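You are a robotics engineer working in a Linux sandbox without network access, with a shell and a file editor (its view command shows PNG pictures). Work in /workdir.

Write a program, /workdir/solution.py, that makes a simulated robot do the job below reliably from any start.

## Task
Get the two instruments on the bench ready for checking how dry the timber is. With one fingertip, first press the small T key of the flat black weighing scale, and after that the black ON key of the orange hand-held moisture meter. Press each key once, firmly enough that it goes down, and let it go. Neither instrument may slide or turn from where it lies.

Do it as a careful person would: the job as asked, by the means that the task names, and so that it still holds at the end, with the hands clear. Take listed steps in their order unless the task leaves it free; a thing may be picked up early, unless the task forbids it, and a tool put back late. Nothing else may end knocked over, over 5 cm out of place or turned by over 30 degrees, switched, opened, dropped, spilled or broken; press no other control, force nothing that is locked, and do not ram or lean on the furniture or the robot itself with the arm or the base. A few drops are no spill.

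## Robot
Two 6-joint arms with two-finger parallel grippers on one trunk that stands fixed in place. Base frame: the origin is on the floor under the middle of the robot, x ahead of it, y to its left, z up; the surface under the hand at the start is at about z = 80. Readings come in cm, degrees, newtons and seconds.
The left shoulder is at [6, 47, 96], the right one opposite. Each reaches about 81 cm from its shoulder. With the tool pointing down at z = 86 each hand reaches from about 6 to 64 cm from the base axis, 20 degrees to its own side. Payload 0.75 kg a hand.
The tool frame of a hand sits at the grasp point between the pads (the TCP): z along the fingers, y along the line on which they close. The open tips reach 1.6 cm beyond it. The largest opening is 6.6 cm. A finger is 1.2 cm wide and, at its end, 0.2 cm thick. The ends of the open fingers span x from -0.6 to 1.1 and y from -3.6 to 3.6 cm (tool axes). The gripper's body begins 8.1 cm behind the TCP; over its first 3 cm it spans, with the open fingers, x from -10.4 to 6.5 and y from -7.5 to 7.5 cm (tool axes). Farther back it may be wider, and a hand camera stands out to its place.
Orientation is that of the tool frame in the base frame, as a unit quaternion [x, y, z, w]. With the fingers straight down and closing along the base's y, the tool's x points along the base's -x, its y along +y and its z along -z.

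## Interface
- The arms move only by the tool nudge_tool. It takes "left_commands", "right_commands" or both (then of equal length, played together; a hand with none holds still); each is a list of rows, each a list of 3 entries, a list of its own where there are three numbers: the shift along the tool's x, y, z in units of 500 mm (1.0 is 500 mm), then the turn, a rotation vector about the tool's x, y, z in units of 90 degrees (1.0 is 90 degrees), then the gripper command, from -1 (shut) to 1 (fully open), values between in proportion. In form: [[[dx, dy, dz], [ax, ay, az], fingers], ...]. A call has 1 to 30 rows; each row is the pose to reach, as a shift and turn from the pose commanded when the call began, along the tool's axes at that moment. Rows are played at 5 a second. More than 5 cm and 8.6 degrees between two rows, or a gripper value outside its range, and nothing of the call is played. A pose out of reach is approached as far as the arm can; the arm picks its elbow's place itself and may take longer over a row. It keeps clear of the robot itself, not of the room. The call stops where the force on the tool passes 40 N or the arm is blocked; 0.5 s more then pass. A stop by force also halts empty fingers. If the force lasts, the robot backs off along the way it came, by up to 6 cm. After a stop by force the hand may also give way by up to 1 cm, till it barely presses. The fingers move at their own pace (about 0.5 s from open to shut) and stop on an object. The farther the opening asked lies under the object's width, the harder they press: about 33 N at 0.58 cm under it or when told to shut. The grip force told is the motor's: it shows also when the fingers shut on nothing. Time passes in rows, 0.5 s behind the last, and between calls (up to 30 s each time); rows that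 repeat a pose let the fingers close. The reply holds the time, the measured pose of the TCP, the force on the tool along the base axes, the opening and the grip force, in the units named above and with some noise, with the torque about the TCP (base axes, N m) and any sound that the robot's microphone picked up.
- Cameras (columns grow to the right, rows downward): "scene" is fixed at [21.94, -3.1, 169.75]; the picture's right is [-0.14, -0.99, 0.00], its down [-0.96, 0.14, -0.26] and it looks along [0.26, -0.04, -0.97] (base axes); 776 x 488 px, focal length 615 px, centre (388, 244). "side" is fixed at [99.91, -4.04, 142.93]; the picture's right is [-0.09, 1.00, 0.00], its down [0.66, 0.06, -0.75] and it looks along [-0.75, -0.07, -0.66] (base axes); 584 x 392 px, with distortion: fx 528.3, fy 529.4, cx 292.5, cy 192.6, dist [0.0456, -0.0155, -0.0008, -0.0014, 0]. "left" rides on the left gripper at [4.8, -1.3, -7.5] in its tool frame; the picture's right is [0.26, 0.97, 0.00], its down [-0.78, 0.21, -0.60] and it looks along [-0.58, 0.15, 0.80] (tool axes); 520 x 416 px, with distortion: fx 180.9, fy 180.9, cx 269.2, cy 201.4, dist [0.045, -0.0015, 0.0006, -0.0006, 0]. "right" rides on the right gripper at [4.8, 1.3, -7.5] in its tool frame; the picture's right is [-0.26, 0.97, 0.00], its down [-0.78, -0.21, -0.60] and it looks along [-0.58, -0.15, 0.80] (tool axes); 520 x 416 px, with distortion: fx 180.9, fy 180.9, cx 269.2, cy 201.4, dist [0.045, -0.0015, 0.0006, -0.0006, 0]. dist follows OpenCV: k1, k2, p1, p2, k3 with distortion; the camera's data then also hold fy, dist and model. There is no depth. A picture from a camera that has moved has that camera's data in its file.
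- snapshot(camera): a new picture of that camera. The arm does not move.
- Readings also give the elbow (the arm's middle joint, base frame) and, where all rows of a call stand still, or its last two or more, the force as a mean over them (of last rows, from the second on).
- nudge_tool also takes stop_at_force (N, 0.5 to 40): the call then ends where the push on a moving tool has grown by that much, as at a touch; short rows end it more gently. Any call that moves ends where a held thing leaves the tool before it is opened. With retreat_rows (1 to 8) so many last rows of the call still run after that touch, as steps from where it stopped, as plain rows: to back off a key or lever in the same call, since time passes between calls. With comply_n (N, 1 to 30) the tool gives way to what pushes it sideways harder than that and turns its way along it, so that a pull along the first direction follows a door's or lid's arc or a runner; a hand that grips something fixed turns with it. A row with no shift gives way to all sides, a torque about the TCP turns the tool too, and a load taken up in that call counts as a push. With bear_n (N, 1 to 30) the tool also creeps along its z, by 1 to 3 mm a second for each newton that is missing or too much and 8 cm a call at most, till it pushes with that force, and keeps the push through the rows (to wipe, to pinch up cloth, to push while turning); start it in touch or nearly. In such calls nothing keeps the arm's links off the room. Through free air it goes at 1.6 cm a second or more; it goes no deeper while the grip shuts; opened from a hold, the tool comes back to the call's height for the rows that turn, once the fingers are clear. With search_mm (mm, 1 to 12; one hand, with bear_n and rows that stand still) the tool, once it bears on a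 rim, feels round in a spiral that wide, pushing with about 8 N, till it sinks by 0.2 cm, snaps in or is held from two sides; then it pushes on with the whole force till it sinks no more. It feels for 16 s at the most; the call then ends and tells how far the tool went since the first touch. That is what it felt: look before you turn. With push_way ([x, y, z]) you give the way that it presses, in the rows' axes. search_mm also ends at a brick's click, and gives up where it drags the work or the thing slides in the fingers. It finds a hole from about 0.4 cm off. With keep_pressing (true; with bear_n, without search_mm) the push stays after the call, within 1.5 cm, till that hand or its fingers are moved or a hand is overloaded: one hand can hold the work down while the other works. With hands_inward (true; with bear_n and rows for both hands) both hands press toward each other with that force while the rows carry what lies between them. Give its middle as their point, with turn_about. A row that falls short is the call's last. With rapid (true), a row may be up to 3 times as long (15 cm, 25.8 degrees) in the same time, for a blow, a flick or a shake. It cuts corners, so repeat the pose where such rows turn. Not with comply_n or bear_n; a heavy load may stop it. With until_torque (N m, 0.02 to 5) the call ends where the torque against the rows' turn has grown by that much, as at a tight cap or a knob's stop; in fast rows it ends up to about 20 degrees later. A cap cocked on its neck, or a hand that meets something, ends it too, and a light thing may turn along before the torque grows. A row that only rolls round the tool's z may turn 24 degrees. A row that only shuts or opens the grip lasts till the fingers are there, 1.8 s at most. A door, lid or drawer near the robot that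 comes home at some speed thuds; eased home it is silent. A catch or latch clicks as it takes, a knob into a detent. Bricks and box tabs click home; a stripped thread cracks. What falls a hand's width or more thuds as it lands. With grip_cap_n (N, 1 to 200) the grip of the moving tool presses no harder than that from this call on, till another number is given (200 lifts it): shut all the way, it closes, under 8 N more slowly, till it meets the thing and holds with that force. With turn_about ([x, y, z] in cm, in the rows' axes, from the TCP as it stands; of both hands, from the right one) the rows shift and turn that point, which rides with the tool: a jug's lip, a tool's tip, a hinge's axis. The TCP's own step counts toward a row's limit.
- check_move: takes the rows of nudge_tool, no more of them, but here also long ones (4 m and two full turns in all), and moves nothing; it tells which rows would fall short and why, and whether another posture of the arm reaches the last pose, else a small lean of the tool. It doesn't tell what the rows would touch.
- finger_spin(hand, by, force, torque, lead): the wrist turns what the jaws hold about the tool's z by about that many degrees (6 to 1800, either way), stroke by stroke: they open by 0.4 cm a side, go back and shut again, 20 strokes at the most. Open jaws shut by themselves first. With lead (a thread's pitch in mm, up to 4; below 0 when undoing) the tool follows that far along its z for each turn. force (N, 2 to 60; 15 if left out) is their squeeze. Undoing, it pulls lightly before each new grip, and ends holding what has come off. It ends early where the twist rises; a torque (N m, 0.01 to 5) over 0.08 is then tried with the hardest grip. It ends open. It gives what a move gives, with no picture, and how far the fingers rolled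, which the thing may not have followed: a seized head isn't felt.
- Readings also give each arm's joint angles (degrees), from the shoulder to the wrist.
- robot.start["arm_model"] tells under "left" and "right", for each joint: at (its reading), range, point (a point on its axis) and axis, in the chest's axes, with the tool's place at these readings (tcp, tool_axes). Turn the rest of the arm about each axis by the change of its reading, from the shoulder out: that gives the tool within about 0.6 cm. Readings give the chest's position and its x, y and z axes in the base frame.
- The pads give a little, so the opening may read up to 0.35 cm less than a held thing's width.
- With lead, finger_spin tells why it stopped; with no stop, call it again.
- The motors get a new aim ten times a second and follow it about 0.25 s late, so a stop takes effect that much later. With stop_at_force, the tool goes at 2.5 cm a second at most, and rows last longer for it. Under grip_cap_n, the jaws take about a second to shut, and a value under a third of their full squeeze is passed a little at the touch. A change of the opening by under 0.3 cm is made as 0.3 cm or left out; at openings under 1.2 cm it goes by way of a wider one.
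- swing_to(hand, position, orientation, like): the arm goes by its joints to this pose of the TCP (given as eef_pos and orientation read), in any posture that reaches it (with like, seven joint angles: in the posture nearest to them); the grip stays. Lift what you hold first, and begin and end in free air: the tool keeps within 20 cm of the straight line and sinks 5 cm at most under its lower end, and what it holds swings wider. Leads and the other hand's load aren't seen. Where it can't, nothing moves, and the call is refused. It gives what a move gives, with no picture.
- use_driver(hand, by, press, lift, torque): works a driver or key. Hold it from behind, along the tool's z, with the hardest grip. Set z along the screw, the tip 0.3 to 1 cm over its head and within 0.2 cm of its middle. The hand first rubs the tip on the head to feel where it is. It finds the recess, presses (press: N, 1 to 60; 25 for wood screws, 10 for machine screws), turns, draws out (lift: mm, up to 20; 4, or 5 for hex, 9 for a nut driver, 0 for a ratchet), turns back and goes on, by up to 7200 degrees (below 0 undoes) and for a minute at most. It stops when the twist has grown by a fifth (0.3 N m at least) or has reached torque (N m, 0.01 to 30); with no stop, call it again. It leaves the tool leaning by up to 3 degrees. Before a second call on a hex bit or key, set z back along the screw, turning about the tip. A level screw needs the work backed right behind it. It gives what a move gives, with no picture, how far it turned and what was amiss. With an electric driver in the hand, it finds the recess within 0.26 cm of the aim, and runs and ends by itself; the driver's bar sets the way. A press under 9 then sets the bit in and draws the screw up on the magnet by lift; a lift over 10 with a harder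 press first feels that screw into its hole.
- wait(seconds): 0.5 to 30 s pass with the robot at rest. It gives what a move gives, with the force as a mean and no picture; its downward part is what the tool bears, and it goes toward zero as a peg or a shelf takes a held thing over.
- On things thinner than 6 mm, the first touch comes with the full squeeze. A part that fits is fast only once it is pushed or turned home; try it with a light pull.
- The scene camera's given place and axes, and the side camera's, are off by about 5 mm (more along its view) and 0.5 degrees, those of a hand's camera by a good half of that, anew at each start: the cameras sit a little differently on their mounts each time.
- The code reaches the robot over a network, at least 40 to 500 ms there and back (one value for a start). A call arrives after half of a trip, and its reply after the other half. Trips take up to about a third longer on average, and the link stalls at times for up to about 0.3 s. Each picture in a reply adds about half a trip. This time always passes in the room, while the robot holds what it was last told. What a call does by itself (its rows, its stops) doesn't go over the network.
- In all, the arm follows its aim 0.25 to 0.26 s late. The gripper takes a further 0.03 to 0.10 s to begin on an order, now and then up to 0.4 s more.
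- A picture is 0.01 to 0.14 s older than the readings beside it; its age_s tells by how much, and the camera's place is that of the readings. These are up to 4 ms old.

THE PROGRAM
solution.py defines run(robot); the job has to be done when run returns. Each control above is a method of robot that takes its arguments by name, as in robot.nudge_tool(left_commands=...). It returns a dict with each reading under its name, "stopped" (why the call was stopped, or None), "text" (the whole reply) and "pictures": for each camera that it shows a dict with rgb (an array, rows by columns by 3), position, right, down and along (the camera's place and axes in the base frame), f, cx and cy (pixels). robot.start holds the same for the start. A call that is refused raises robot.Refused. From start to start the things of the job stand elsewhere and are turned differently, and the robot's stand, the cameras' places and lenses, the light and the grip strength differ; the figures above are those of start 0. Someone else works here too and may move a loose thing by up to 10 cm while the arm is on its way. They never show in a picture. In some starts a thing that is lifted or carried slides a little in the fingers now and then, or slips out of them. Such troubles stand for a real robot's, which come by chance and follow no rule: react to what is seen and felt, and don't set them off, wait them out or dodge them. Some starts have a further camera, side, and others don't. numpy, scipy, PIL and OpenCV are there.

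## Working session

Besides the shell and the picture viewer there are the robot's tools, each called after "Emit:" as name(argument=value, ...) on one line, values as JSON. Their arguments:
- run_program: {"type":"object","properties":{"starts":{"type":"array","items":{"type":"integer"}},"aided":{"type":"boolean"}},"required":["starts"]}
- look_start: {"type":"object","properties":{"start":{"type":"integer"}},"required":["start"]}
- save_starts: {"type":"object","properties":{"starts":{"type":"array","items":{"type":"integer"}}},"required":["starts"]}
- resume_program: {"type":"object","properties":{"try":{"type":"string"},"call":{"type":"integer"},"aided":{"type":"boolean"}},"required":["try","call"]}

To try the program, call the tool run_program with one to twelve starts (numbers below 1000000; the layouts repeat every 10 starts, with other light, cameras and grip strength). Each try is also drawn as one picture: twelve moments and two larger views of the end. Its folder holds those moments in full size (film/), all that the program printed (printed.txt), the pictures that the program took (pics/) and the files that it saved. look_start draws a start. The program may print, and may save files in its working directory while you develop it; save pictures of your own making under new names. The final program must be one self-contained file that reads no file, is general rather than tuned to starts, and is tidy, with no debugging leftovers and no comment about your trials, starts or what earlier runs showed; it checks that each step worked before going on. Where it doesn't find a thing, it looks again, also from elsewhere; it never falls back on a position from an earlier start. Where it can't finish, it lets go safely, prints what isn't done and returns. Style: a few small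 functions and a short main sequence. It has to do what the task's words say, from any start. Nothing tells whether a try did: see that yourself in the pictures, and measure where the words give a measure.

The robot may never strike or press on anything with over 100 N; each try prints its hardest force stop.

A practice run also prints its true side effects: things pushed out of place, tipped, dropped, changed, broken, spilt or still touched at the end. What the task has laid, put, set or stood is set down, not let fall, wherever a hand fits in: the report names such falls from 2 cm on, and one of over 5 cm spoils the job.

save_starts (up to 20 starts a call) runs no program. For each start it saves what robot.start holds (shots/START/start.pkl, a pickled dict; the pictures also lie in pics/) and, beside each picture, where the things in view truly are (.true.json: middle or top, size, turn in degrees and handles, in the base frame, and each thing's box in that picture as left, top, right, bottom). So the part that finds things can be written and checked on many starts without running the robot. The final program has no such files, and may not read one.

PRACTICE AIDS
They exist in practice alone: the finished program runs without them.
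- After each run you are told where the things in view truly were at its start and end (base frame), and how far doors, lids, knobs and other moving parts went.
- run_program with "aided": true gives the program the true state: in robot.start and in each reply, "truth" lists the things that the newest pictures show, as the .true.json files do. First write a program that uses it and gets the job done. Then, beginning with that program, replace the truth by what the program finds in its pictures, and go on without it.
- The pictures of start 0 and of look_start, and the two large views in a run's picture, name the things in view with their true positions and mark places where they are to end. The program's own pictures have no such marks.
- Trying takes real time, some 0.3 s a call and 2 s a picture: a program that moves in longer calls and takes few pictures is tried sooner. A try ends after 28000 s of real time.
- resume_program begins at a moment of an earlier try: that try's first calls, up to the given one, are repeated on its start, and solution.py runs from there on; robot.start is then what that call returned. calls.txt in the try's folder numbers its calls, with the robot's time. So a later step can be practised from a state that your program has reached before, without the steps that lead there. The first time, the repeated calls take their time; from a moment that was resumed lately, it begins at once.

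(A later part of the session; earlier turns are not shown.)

```bash
cd /workdir && cmp dev/main.py solution.py && wc -l solution.py && ls runs | tail -20 && ls runs/018_start61088
```

```text
596 solution.py
016_start110
016_start113
016_start122
016_start129
017_start131
017_start133
017_start135
017_start136
017_start137
017_start138
018_start11583
018_start13604
018_start25725
018_start37846
018_start49967
018_start5210
018_start61088
018_start73199
018_start7341
018_start9462
calls.txt
film
film.png
pics
printed.txt
solution.py
```

```bash
cd /workdir && cat solution.py
```

```text
"""Presses the scale's T key, then the moisture meter's ON key, with one fingertip.

The fixed cameras give rough places. The hand camera then fits each instrument's outline, key and
display and steers the tip of one open finger over the key. The press and its release turn the
shoulder alone, so that the other joints' friction cannot drag the instrument; the key's click tells
that it went down. The same finger presses both keys, unless its arm cannot get to the second.
Lengths are in cm, forces in N.
"""
from contextlib import suppress
from dataclasses import dataclass

import cv2
import numpy as np
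from scipy.optimize import least_squares
from scipy.spatial.transform import Rotation

UP = np.array([0.0, 0.0, 1.0])
BENCH = np.array([42.0, 0.0, 80.0])     # the middle of the bench top within reach
HAND_DOWN = Rotation.from_quat([0, 1, 0, 0])
WRIST = np.array([0.0, 0.0, -20.0])     # tool axes
EASY_REACH = (33.0, 54.0)               # from shoulder to wrist
STRETCH = 2.8                           # beyond easy reach; a straighter arm is hard to control
JOINT_STIFFNESS = 20000.0               # N cm per radian
OPEN, NARROW = 6.6, 2.0                 # openings; the narrow one takes the pressing finger farther out
LEANS = {OPEN: range(15, 37),           # the hand's lean at each opening, in degrees;
         NARROW: range(32, 45)}         # a flatter fingertip can catch in a key
SURVEY_HEIGHTS = (9, 12, 8, 10, 13, 9)  # one for each attempt at a key
STANDOFF, HOVER = 4.0, 0.8              # the fingertip's heights over a key
OVERTRAVEL = 0.5                        # a key's travel and the doubt in its height
PUSHES = (5, 7, 9, 12, 15)              # each follows only if the one before was not enough
FIGURES = 0.12                          # the least contrast of figures on the meter's display


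class Trouble(Exception):
    """A step did not work."""


# ---------------------------------------------------------------- shapes
# An edge is a table of rows: point, tangent, and the mix of R, G, B that is
# higher on its left than on its right.

LIGHT, DARK = (0.33, 0.34, 0.33), (-0.33, -0.34, -0.33)
NOT_WOOD, ORANGE, NOT_ORANGE = (-1.0, 0.0, 0.5), (1.0, -1.0, 0.0), (-0.5, 0.0, 0.5)


def edge(corners, colour, spacing, margin=0.0):
    rows = []
    for a, b in zip(np.array(corners[:-1], float), np.array(corners[1:], float)):
        length = np.linalg.norm(b - a)
        span = length - 2 * margin
        count = max(1, round(span / spacing))
        for along in margin + span * (np.arange(count) + 0.5) / count:
            rows.append([*(a + (b - a) * along / length), *((b - a) / length), *colour])
    return np.array(rows)


def box(x0, x1, y0, y1, z, radius=0.0):
    """The corners of a closed, counter-clockwise rectangle with rounded corners."""
    centres = [(x1 - radius, y1 - radius), (x0 + radius, y1 - radius),
               (x0 + radius, y0 + radius), (x1 - radius, y0 + radius)]
    corners = [(x + radius * np.cos(a), y + radius * np.sin(a), z)
               for k, (x, y) in enumerate(centres)
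               for a in np.radians(90 * k + np.linspace(0, 90, 10 if radius else 1))]
    corners = [c for c, after in zip(corners, corners[1:] + corners[:1]) if not np.allclose(c, after)]
    return corners + corners[:1]


@dataclass
class Instrument:
    """How it is pressed, and its look from above, measured from the middle of its key's top."""
    name: str
    key: str
    key_height: float  # over the bench
    lean: float        # the hand's best lean, which keeps the other finger off things nearby
    window: tuple      # the part that is searched for: x0, x1, y0, y1
    paint: list        # (corners, RGB), in the order of painting
    edges: dict


def make_scale():
    body, display = box(-14, 3, -2.4, 19.6, -0.44, 2.08), box(-8.53, -2.48, -1.25, 1.2, -0.29)
    stem, bar = box(-0.12, 0.12, -0.5, 0.3, 0), box(-0.4, 0.4, 0.28, 0.48, 0)
    paint = [(body, (42, 40, 42)), (display, (160, 178, 160)), (box(-7, -4.1, -0.6, 0.9, 0), (105, 118, 105)),
             (stem, (235, 235, 235)), (bar, (235, 235, 235))]
    letter = [edge(line, LIGHT, 0.08, 0.1) for line in (stem[1:3], stem[3:], bar[:2])]
    edges = {"key": np.vstack(letter), "display": edge(display, LIGHT, 0.2, 0.15), "body": edge(body, NOT_WOOD, 0.6)}
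    return Instrument("scale", "T", 2.1, 35, (-10.5, 3.3, -2.7, 3.0), paint, edges)


def make_meter():
    body, display = box(-2.26, 8.7, -2.35, 2.35, -0.75, 0.7), box(4.48, 6.29, -1.6, 1.6, -0.18)
    key = box(-0.89, 0.89, -0.89, 0.89, -0.07, 0.89)
    paint = [(box(8, 9.8, -2, 2, 0), (42, 40, 42)), (body, (222, 108, 36)),
             (display, (168, 186, 170)), (key, (70, 70, 75))]
    edges = {"key": edge(key, NOT_ORANGE, 0.2), "display": edge(display, NOT_ORANGE, 0.2, 0.15),
             "body": edge(body[9:30], ORANGE, 0.4)}
    return Instrument("moisture meter", "ON", 2.4, 20, (-3.2, 10.5, -3.6, 3.6), paint, edges)


def finger_outline(side, opening):
    """The three edges that outline a finger's end in its hand's camera (tool axes)."""
    corners = np.array([(1.22, 1.03, -0.4), (0.81, 0.23, 1.6), (0.81, 0, 1.6), (-0.17, 0, 1.6), (-0.52, 0, -0.4)])
    corners = (corners + (0, opening / 2, 0)) * (1, side, 1)
    return [edge(corners[k:k + 2][::side], DARK, 0.1, 0.2) for k in (0, 2, 3)]


SCALE, METER = make_scale(), make_meter()

# ---------------------------------------------------------------- seeing
# An instrument's pose is its key's x, y, z, its yaw, and the small tilt about
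# x and y by which the camera's data are off. A spread is the doubt in each.

ROUGH = np.array([1.0, 1.0, 0.7, 0.1, 0.06, 0.06])
CLOSE = np.array([0.3, 0.3, 0.3, 0.03, 0.02, 0.02])


def project(picture, points):
    axes = np.array([picture["right"], picture["down"], picture["along"]])
    seen = (points - picture["position"]) @ axes.T
    depth = np.maximum(seen[..., 2], 0.3 * np.hypot(seen[..., 0], seen[..., 1]) + 1e-6)
    x, y = seen[..., 0] / depth, seen[..., 1] / depth
    k1, k2, p1, p2, k3 = picture.get("dist", np.zeros(5))
    r2 = x * x + y * y
    gain = 1 + k1 * r2 + k2 * r2 ** 2 + k3 * r2 ** 3
    x, y = (x * gain + 2 * p1 * x * y + p2 * (r2 + 2 * x * x),
            y * gain + 2 * p2 * x * y + p1 * (r2 + 2 * y * y))
    return np.stack([picture["cx"] + picture["f"] * x, picture["cy"] + picture.get("fy", picture["f"]) * y], -1)


def sample(picture, pixels):
    smooth = cv2.GaussianBlur(picture["rgb"].astype(np.float32), (0, 0), 0.6)
    return cv2.remap(smooth, pixels.astype(np.float32), None, cv2.INTER_LINEAR, borderValue=(128, 128, 128))


def in_picture(picture, rows):
    """The pixels of an edge's points, and the unit vectors to their left."""
    pixels = project(picture, rows[:, :3])
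    ahead = project(picture, rows[:, :3] + 0.01 * rows[:, 3:6]) - pixels
    return pixels, ahead[:, ::-1] * (1, -1) / np.linalg.norm(ahead, axis=1, keepdims=True)


def trace(picture, rows, reach):
    """Looks across an edge for its step in colour: where it is, the way across, and if it is clear."""
    pixels, left = in_picture(picture, rows)
    across = np.arange(-reach - 1, reach + 1.01, 0.25)
    level = np.einsum("nsc,nc->ns", sample(picture, pixels[:, None] + across[:, None] * left[:, None]), rows[:, 6:])
    step = level[:, 8:] - level[:, :-8]
    offset = across[4:-4][step.argmax(1)]
    return pixels + offset[:, None] * left, left, (step.max(1) > 12) & (abs(offset) < reach)


def best_shift(picture, rows, axes, slack):
    """The shift along two axes, up to slack, that lays the edges on the strongest steps in colour."""
    steps = np.linspace(-slack, slack, 13)
    shifts = np.array([a * axes[0] + b * axes[1] for a in steps for b in steps])
    pixels, left = project(picture, rows[:, :3] + shifts[:, None]), in_picture(picture, rows)[1]
    step = np.sum((sample(picture, pixels + 2 * left) - sample(picture, pixels - 2 * left)) * rows[:, 6:], -1)
    return shifts[np.clip(step, -40, 40).sum(1).argmax()]


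def fit_edges(picture, place, guess, spread, usable):
    """Moves the edges place(values) onto the picture's; gives the values and which points agree."""
    values = guess
    for reach in (7, 5, 3, 2):
        found, left, clear = trace(picture, place(values), reach)

        def misses(trial):
            return np.sum((project(picture, place(trial)[:, :3]) - found) * left, 1)

        def costs(trial):
            off = misses(trial)[clear & usable] / (reach / 4)
            return np.r_[np.sign(off) * np.sqrt(np.log1p(off ** 2)) / 2, (trial - guess) / spread]

        values = least_squares(costs, values, x_scale=spread, max_nfev=20).x
    return values, clear & (abs(misses(values)) < 1.2)


def mount_error(picture):
    """How far a hand camera (in tool axes) sits from its given place, by its view of the open fingers,
    and the share of their outline that agrees."""
    rows = np.vstack(finger_outline(1, OPEN) + finger_outline(-1, OPEN))
    guess = best_shift(picture, rows, (picture["right"], picture["down"]), 1.0)
    shift, agree = fit_edges(picture, lambda shift: rows + np.r_[shift, np.zeros(6)], guess, np.full(3, 0.5), True)
    return -shift, min(half.mean() for half in np.split(agree, 2))


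def unhidden(picture, pixels):
    """Which of the pixels are in the picture and not behind a finger."""
    size = np.array(picture["rgb"].shape[1::-1])
    free = np.all((pixels > 4) & (pixels < size - 5), -1)
    for finger in picture.get("fingers", []):
        free &= np.any([(pixels - points[0]) @ lefts[0] < -4 for points, lefts in finger], 0)
    return free


def features(rgb):
    red, green, blue = np.moveaxis(rgb.astype(np.float32), -1, 0)
    return np.dstack([green, 3 * (red - green), 2 * (green - blue)])


def template(thing, cell):
    x0, x1, y0, y1 = thing.window
    drawing = np.full((round((y1 - y0) / cell) * 8, round((x1 - x0) / cell) * 8, 3), (200, 172, 135), np.uint8)
    for corners, colour in thing.paint:
        cv2.fillPoly(drawing, [np.int32((np.array(corners)[:, :2] - (x0, y0)) * 8 / cell)], colour)
    return features(cv2.resize(drawing, None, fx=1 / 8, fy=1 / 8, interpolation=cv2.INTER_AREA))


def candidates(picture, thing, centre, radius, cell=0.25):
    """The few poses round centre where a plan view of the picture looks most like the thing."""
    half = round((radius + 11) / cell)
    steps = np.arange(-half, half + 1) * cell
    grid = np.dstack([*np.meshgrid(steps, steps), np.zeros((len(steps),) * 2)])
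    plan, sought = features(sample(picture, project(picture, centre + grid))), template(thing, cell)
    peaks = []
    for yaw in range(0, 360, 6):
        turned = cv2.warpAffine(plan, cv2.getRotationMatrix2D((half, half), yaw, 1), plan.shape[:2],
                                borderMode=cv2.BORDER_REPLICATE)
        _, score, _, (column, row) = cv2.minMaxLoc(cv2.matchTemplate(turned, sought, cv2.TM_CCOEFF_NORMED))
        key = grid[row, column] - (thing.window[0] + cell / 2, thing.window[2] + cell / 2, 0)
        peaks.append((score, *(centre + Rotation.from_euler("z", yaw, True).apply(key)), np.radians(yaw), 0, 0))
    chosen = []
    for _, *pose in sorted(peaks, reverse=True):
        if all(np.linalg.norm(pose[:2] - other[:2]) > 1.5 for other in chosen):
            chosen.append(np.array(pose))
    return chosen[:4]


def placed(picture, rows, pose):
    """An instrument's edge where the camera's data put it; a hand's camera tilts round its fingertip."""
    pivot = picture.get("tip", pose[:3])
    tilt = Rotation.from_rotvec([*pose[4:], 0]).as_matrix()
    turn = tilt @ Rotation.from_rotvec(pose[3] * UP).as_matrix()
    return np.hstack([rows[:, :3] @ turn.T + pivot + tilt @ (pose[:3] - pivot), rows[:, 3:6] @ turn.T, rows[:, 6:]])


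def in_view(picture, rows, part):
    """Which points of an instrument's edges show; of its body, only the far side stands against the bench."""
    far_side = np.sum(np.cross(rows[:, 3:6], UP) * (picture["position"] - rows[:, :3]), 1) < 0
    return unhidden(picture, project(picture, rows[:, :3])) & ((part != "body") | far_side)


def fit_pose(picture, thing, guess, spread, slack=0.0):
    """The thing's pose near guess, and the share of points that agree: of each part, and of all in view."""
    rows = np.vstack(list(thing.edges.values()))
    part = np.array([name for name, points in thing.edges.items() for _ in points])

    def place(pose):
        return placed(picture, rows, pose)

    if slack:
        guess = guess + np.r_[best_shift(picture, place(guess), np.eye(3), slack), 0, 0, 0]
    usable = in_view(picture, place(guess), part)
    pose, agree = fit_edges(picture, place, guess, spread, usable)
    agreed = {name: (agree & usable)[part == name].mean() for name in thing.edges}
    return pose, dict(agreed, in_view=agree[usable].sum() / max(usable.sum(), 20))


def recognise(picture, thing, centre, radius):
    """The thing's pose if the picture shows it round centre, else None."""
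    for guess in candidates(picture, thing, centre, radius):
        pose, agreed = fit_pose(picture, thing, guess, ROUGH)
        if agreed["key"] + agreed["display"] > 1.45:
            return pose
    return None


def figure_contrast(picture, pose):
    """How much darker than their ground the strokes on the meter's display are."""
    lines = np.array([edge([(x, -1.35, -0.18), (x, 1.35, -0.18)], DARK, 0.07) for x in np.arange(4.8, 6.0, 0.07)])
    points = placed(picture, np.vstack(lines), pose)[:, :3].reshape(len(lines), -1, 3)
    grey = sample(picture, project(picture, points)).mean(2)
    strokes = cv2.morphologyEx(grey, cv2.MORPH_BLACKHAT, np.ones((1, 11)))
    return np.percentile(strokes[:, 5:-5], 90) / np.median(grey)


# ---------------------------------------------------------------- the arms


def carried(picture, turn, shift):
    """The picture with its camera's data turned, then shifted."""
    axes = {name: turn.apply(picture[name]) for name in ("right", "down", "along")}
    return {**picture, **axes, "position": turn.apply(picture["position"]) + shift}


def shares(rows):
    """Even shares of a move, about that many, up to what one call takes."""
    count = min(28, 1 + int(rows))
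    return np.arange(1, count + 1) / count


class Arm:
    """One arm; it leans its hand outward and presses with the finger nearer to the shoulder."""

    def __init__(self, robot, side):
        start = robot.start
        self.robot, self.side, self.sign = robot, side, 1 if side == "right" else -1
        self.shoulder = start["chest position"] + np.dot(start["arm_model"][side]["point"][1], start["chest axes"])
        self.grip, self.clicked = OPEN, False
        self.read(start)
        self.camera = carried(start["pictures"][side], self.turn.inv(), -self.turn.inv().apply(self.position))
        self.offset, self.trust = np.zeros(3), 0.0

    def fingertip(self, opening):
        """The middle of the pressing finger's end (tool axes)."""
        return np.array([0.32, -self.sign * (opening / 2 + 0.23), 1.6])

    def read(self, reply):
        self.position = np.array(reply[self.side + "_eef_pos"])
        self.turn = Rotation.from_quat(reply[self.side + "_orientation"])
        self.opening = reply[self.side + "_grip_width"]
        self.tip = self.position + self.turn.apply(self.fingertip(self.opening))
        self.elbow = np.array(reply[self.side + "_elbow"])
        self.hinge = np.cross(UP, self.outward(self.position + self.turn.apply(WRIST)))  # of shoulder and elbow
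        self.listen(reply)

    def listen(self, reply):
        self.clicked |= "click" in str(reply.get("heard"))

    def look(self):
        """A picture from the hand, which knows where the fingers are in it."""
        reply = self.robot.snapshot(camera=self.side)
        self.listen(reply)
        picture = reply["pictures"][self.side]
        if self.opening > OPEN - 0.1:
            self.calibrate(picture)
        camera = carried(self.camera, Rotation.identity(), self.offset)
        fingers = [[in_picture(camera, part) for part in finger_outline(side, self.opening)] for side in (1, -1)]
        return dict(picture, position=picture["position"] + self.turn.apply(self.offset), tip=self.tip, fingers=fingers)

    def calibrate(self, picture):
        """Finds where the camera sits from the brightest of all its pictures, in which only the fingers stay dark."""
        self.camera["rgb"] = np.maximum(self.camera["rgb"], picture["rgb"])
        offset, trust = mount_error(self.camera)
        if trust > self.trust:
            self.offset, self.trust = offset, trust

    def play(self, steps):
        """Plays shifts and rotation vectors (base axes), each from where the hand now is."""
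        to_tool, fingers = self.turn.inv(), 2 * self.grip / OPEN - 1
        rows = [[(to_tool.apply(shift) / 50).tolist(), (to_tool.apply(turn) / (np.pi / 2)).tolist(), fingers]
                for shift, turn in steps]
        try:
            reply = self.robot.nudge_tool(**{self.side + "_commands": rows + rows[-1:]})
        except self.robot.Refused as refusal:
            raise Trouble(f"a move of the {self.side} arm was refused ({refusal})") from refusal
        self.read(reply)
        if reply["stopped"]:
            raise Trouble(f"the {self.side} arm was stopped ({reply['stopped']})")

    def move(self, position, turn, opening=OPEN):
        self.grip = opening
        shift, rotation = position - self.position, (turn * self.turn.inv()).as_rotvec()
        rows = max(np.linalg.norm(shift) / 3, np.degrees(np.linalg.norm(rotation)) / 6)
        self.play([(shift * share, rotation * share) for share in shares(rows)])

    def radius(self, point):
        return np.linalg.norm((point - self.shoulder)[:2])

    def outward(self, point):
        return np.r_[(point - self.shoulder)[:2], 0] / self.radius(point)

    def arc(self, point, drop):
        """Where a turn of the shoulder that lowers the point by drop takes it."""
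        return self.shoulder + Rotation.from_rotvec(self.hinge * drop / self.radius(point)).apply(point - self.shoulder)

    def flex(self, slew, dip, bend, rows):
        """Turns the arm's base, its shoulder and its elbow by these angles; the wrist stays as it is."""
        steps = []
        for share in shares(rows):
            fore = Rotation.from_rotvec(self.hinge * bend * share)
            upper = Rotation.from_rotvec(UP * slew * share) * Rotation.from_rotvec(self.hinge * dip * share)
            lever = upper.apply(self.elbow - self.shoulder + fore.apply(self.position - self.elbow))
            steps.append((self.shoulder + lever - self.position, (upper * fore).as_rotvec()))
        self.play(steps)

    def swing(self, drop, step, load=0.0):
        """Lowers the fingertip by drop (or lifts it) with the shoulder; the elbow braces for the load."""
        bend = load * (self.radius(self.tip) - self.radius(self.elbow)) / JOINT_STIFFNESS
        self.flex(0, drop / self.radius(self.tip), bend, abs(drop) / step)

    def steer(self, key):
        """Moves the fingertip onto the key's arc. The shoulder stays: reversed, it would let the hand sag."""
        have, want = np.linalg.norm(self.tip - self.shoulder), np.linalg.norm(key - self.shoulder)
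        gain = np.cross(self.hinge, self.tip - self.elbow) @ (self.tip - self.shoulder) / have
        self.flex(np.cross(self.outward(self.tip), self.outward(key))[2], 0, (want - have) / gain, 2)

    def rise(self):
        """Swings the fingertip up until it is well over the things on the bench."""
        for _ in range(4):
            lacking = BENCH[2] + 8 - self.tip[2]
            if lacking > 0:
                with suppress(Trouble):
                    self.swing(-lacking - 2 - 20 * self.give(), 1.0)

    def park(self):
        """Lifts the hand and takes it to the side, out of the fixed cameras' way."""
        home = self.shoulder + (24, 2 * self.sign, 10)
        for _ in range(3):
            if np.linalg.norm(self.position - home) > 4:
                self.rise()
                with suppress(Trouble):
                    self.move(home, HAND_DOWN)

    def give(self):
        """How far the command must lie under the fingertip for each newton of push."""
        return self.radius(self.tip) ** 2 / JOINT_STIFFNESS

    def attitude(self, thing, key):
        """The hand's orientation and opening for a key, and how far they take the arm out of easy reach."""
        out = self.outward(key)
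        options = []
        for opening, leans in LEANS.items():
            for lean in sorted(leans, key=lambda lean: abs(lean - thing.lean)):
                sin, cos = np.sin(np.radians(lean)), np.cos(np.radians(lean))
                along, across = out * sin - UP * cos, self.sign * (out * cos + UP * sin)
                turn = Rotation.from_matrix(np.column_stack([np.cross(across, along), across, along]))
                reach = np.linalg.norm(key + turn.apply(WRIST - self.fingertip(opening)) - self.shoulder)
                options.append((turn, opening, abs(reach - np.clip(reach, *EASY_REACH))))
        return min(options, key=lambda option: option[2])


# ---------------------------------------------------------------- the job


def withdraw(arms):
    for arm in arms:
        arm.park()


def views(robot, arms):
    """Pictures of the bench, from one camera and place after another."""
    withdraw(arms)
    for x, y in ((32, 14), (42, 18), (22, 18)):
        for camera in ("scene", "side"):
            if camera in robot.start["pictures"]:
                yield robot.snapshot(camera=camera)["pictures"][camera]
        for arm in arms:
            arm.move(np.array([x, -arm.sign * y, BENCH[2] + 24]), HAND_DOWN)
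            picture = arm.look()
            arm.park()
            yield picture


def locate(robot, arms, thing):
    """The first picture of the bench that shows the thing, and its rough pose."""
    for picture in views(robot, arms):
        pose = recognise(picture, thing, BENCH + thing.key_height * UP, 32)
        if pose is not None:
            return picture, pose
    raise Trouble(f"the {thing.name} is not to be seen")


def survey(arm, thing, pose, height):
    """A picture from close by, with the thing's key and display clear of the fingers, and its pose."""
    if arm.trust < 0.9:
        arm.look()  # one more ground for the fingertips to stand against
    turn = arm.attitude(thing, pose[:3])[0]
    middle = pose[:3] + np.mean(thing.window[:2]) * np.array([np.cos(pose[3]), np.sin(pose[3]), 0])
    arm.move(middle + height * (UP - 0.7 * arm.outward(middle)) - turn.apply(arm.fingertip(OPEN) + (2, 0, 0)), turn)
    picture = arm.look()
    pose = recognise(picture, thing, pose[:3], 10)
    if pose is None:
        raise Trouble(f"the {thing.name} is not where it was seen")
    return picture, pose


def follow(picture, thing, pose, slack=0.0):
    """The thing's pose in a new picture from the hand."""
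    pose, agreed = fit_pose(picture, thing, pose, CLOSE, slack)
    if agreed["in_view"] < 0.5:
        raise Trouble(f"the {thing.name} is no longer where it was")
    return pose


def aim_error(arm, key):
    """How far from the key's middle the fingertip would come down."""
    return np.linalg.norm((arm.arc(arm.tip, arm.tip[2] - key[2]) - key)[:2])


def stand_off(arm, thing, pose):
    """Brings the fingertip over the key, but aside enough to leave it in view."""
    turn, opening, stretch = arm.attitude(thing, pose[:3])
    if stretch > STRETCH + 1:
        raise Trouble(f"the {thing.key} key is out of the {arm.side} arm's reach")
    for share in (0.55, 1):
        goal = arm.arc(pose[:3], -STANDOFF) - turn.apply((1.2, 0, 0))
        arm.move(arm.tip + share * (goal - arm.tip) - turn.apply(arm.fingertip(opening)), turn, opening)
        pose = follow(arm.look(), thing, pose, slack=1.2)
    return pose


def hover(arm, thing, pose):
    """Steers the fingertip onto the arc that leads to the key, and down it to just over the key."""
    if arm.trust < 0.6:
        raise Trouble("the hand's camera cannot make out the fingertips")
    for _ in range(16):
        height, error = arm.tip[2] - pose[2], aim_error(arm, pose[:3])
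        beyond = np.linalg.norm(arm.tip - arm.shoulder) - np.linalg.norm(pose[:3] - arm.shoulder)
        if error < (0.2 if height > 2 else 0.35):
            if height < HOVER + 0.3:
                return pose
            arm.swing(height - HOVER, 0.5)
        elif height > 1.5 + 2.5 * max(beyond, 0):  # drawing in with the elbow lowers the fingertip
            arm.steer(pose[:3])
        else:
            arm.swing(-3, 1.0)
        pose = follow(arm.look(), thing, pose)
    raise Trouble(f"the fingertip could not be set over the {thing.key} key")


def line_up(robot, arms, thing, pose):
    """Sets the first arm's fingertip just over the key, looking for the thing anew where that fails.
    The arms change places only if the first cannot reach the key, or has failed three times."""
    for attempt, height in enumerate(SURVEY_HEIGHTS):
        try:
            if attempt:
                _, pose = locate(robot, arms, thing)
            if attempt == 3:
                arms.reverse()
            arms.sort(key=lambda arm: max(arm.attitude(thing, pose[:3])[2], STRETCH))
            arms[1].park()
            _, pose = survey(arms[0], thing, pose, height)
            return hover(arms[0], thing, stand_off(arms[0], thing, pose))
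        except Trouble as trouble:
            print(f"Looking again: {trouble}.")
    raise Trouble(f"no fingertip could be set over the {thing.key} key")


def on_key(arm, thing, pose):
    """Whether the hand's camera sees the fingertip on the key."""
    now, agreed = fit_pose(arm.look(), thing, pose, CLOSE)
    return agreed["in_view"] > 0.5 and np.linalg.norm(arm.tip - now[:3]) < 0.8


def press(arm, thing, pose):
    """Swings down onto the key until it clicks, and back off it; tells if it was pressed."""
    height, asked, felt = arm.tip[2], 0.0, 0.0
    gap = height - pose[2] + OVERTRAVEL
    for push in PUSHES:
        drop = gap + (push - felt) * arm.give()
        arm.swing(drop, 0.4, push - felt)
        asked, gap = asked + drop, 0.0
        felt = (asked - (height - arm.tip[2])) / arm.give()
        if (arm.clicked and felt > 0.8 * PUSHES[0]) or not on_key(arm, thing, pose):
            break
    arm.swing(-(felt + 15) * arm.give() - 2, 0.6, -felt)
    return arm.clicked or felt > 0.9 * PUSHES[-1]


def lies_still(arm, thing, pose):
    """Whether the hand's camera sees the thing where it lay."""
    now, agreed = fit_pose(arm.look(), thing, pose, CLOSE, slack=1.2)
    return agreed["in_view"] > 0.5 and np.linalg.norm((now - pose)[:2]) < 0.6 and abs(now[3] - pose[3]) < 0.06


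def operate(robot, arms, thing, pose):
    """Presses the thing's key and lets it go, trying again only after a miss; gives the thing's pose."""
    for arm in arms:
        arm.clicked = False
    for _ in range(3):
        pose = line_up(robot, arms, thing, pose)
        pressed = any(arm.clicked for arm in arms)
        with suppress(Trouble):
            pressed = pressed or press(arms[0], thing, pose)
        arms[0].rise()
        if pressed or arms[0].clicked:
            stayed = lies_still(arms[0], thing, pose)
            print(f"Pressed the {thing.key} key; the {thing.name} {'lies as it lay' if stayed else 'has moved'}.")
            return pose
    raise Trouble(f"the {thing.key} key did not take the press")


def meter_is_on(robot, arms, pose):
    """Whether the meter's display shows figures; glare may hide them, so it takes several views to say no."""
    for height in SURVEY_HEIGHTS[:2]:
        with suppress(Trouble):
            if figure_contrast(*survey(arms[0], METER, pose, height)) > FIGURES:
                return True
    return figure_contrast(*locate(robot, arms, METER)) > FIGURES


def run(robot):
    arms = [Arm(robot, "left"), Arm(robot, "right")]
    todo = ["pressing the scale's T key", "switching the moisture meter on"]
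    try:
        scale, meter = (locate(robot, arms, thing)[1] for thing in (SCALE, METER))
        arms.sort(key=lambda arm: max(arm.radius(scale[:3]), arm.radius(meter[:3])))
        operate(robot, arms, SCALE, scale)
        todo.pop(0)
        if not meter_is_on(robot, arms, operate(robot, arms, METER, meter)):
            raise Trouble("its display stays blank")
        print("The meter's display is on.")
    except Trouble as trouble:
        print(f"Not done: {' and '.join(todo)} ({trouble}).")
    withdraw(arms)
```

View /workdir/runs/018_start61088/film.png

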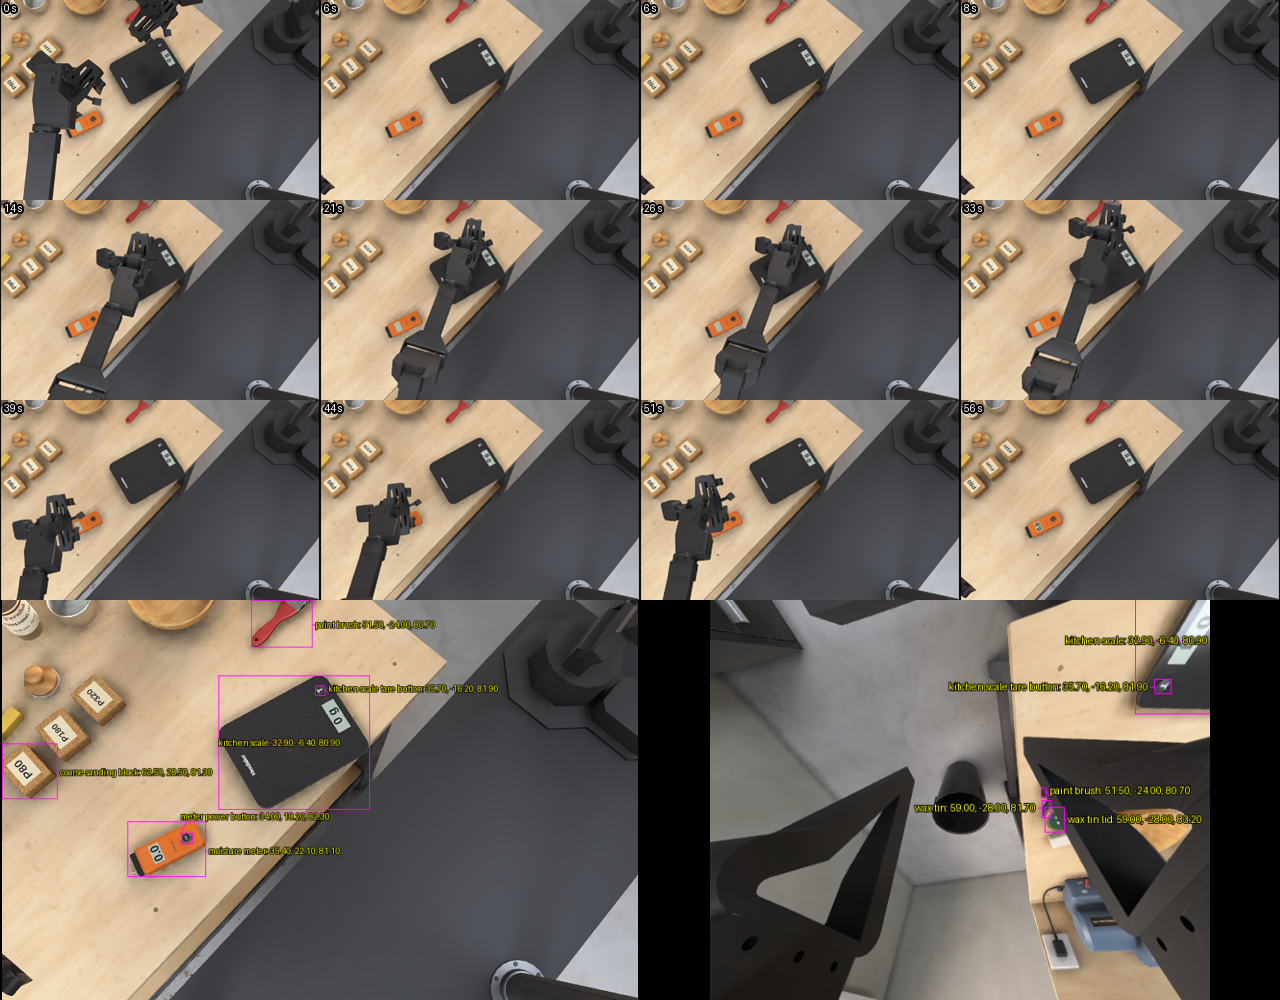

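```bash
cd /workdir && for d in runs/018_*; do echo "== $d"; cat $d/printed.txt; cmp $d/solution.py solution.py; grep -c . $d/calls.txt; done
```

```text
== runs/018_start11583
Pressed the T key; the scale lies as it lay.
Pressed the ON key; the moisture meter lies as it lay.
The meter's display is on.
40
== runs/018_start13604
Pressed the T key; the scale lies as it lay.
Pressed the ON key; the moisture meter lies as it lay.
The meter's display is on.
38
== runs/018_start25725
Pressed the T key; the scale lies as it lay.
Pressed the ON key; the moisture meter lies as it lay.
The meter's display is on.
36
== runs/018_start37846
Pressed the T key; the scale lies as it lay.
Pressed the ON key; the moisture meter lies as it lay.
The meter's display is on.
48
== runs/018_start49967
Pressed the T key; the scale lies as it lay.
Pressed the ON key; the moisture meter lies as it lay.
The meter's display is on.
36
== runs/018_start5210
Pressed the T key; the scale lies as it lay.
Pressed the ON key; the moisture meter lies as it lay.
The meter's display is on.
48
== runs/018_start61088
Pressed the T key; the scale lies as it lay.
Pressed the ON key; the moisture meter lies as it lay.
The meter's display is on.
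40
== runs/018_start73199
Pressed the T key; the scale lies as it lay.
Pressed the ON key; the moisture meter lies as it lay.
The meter's display is on.
40
== runs/018_start7341
Pressed the T key; the scale lies as it lay.
Pressed the ON key; the moisture meter lies as it lay.
The meter's display is on.
42
== runs/018_start9462
Pressed the T key; the scale lies as it lay.
Pressed the ON key; the moisture meter lies as it lay.
The meter's display is on.
40
```

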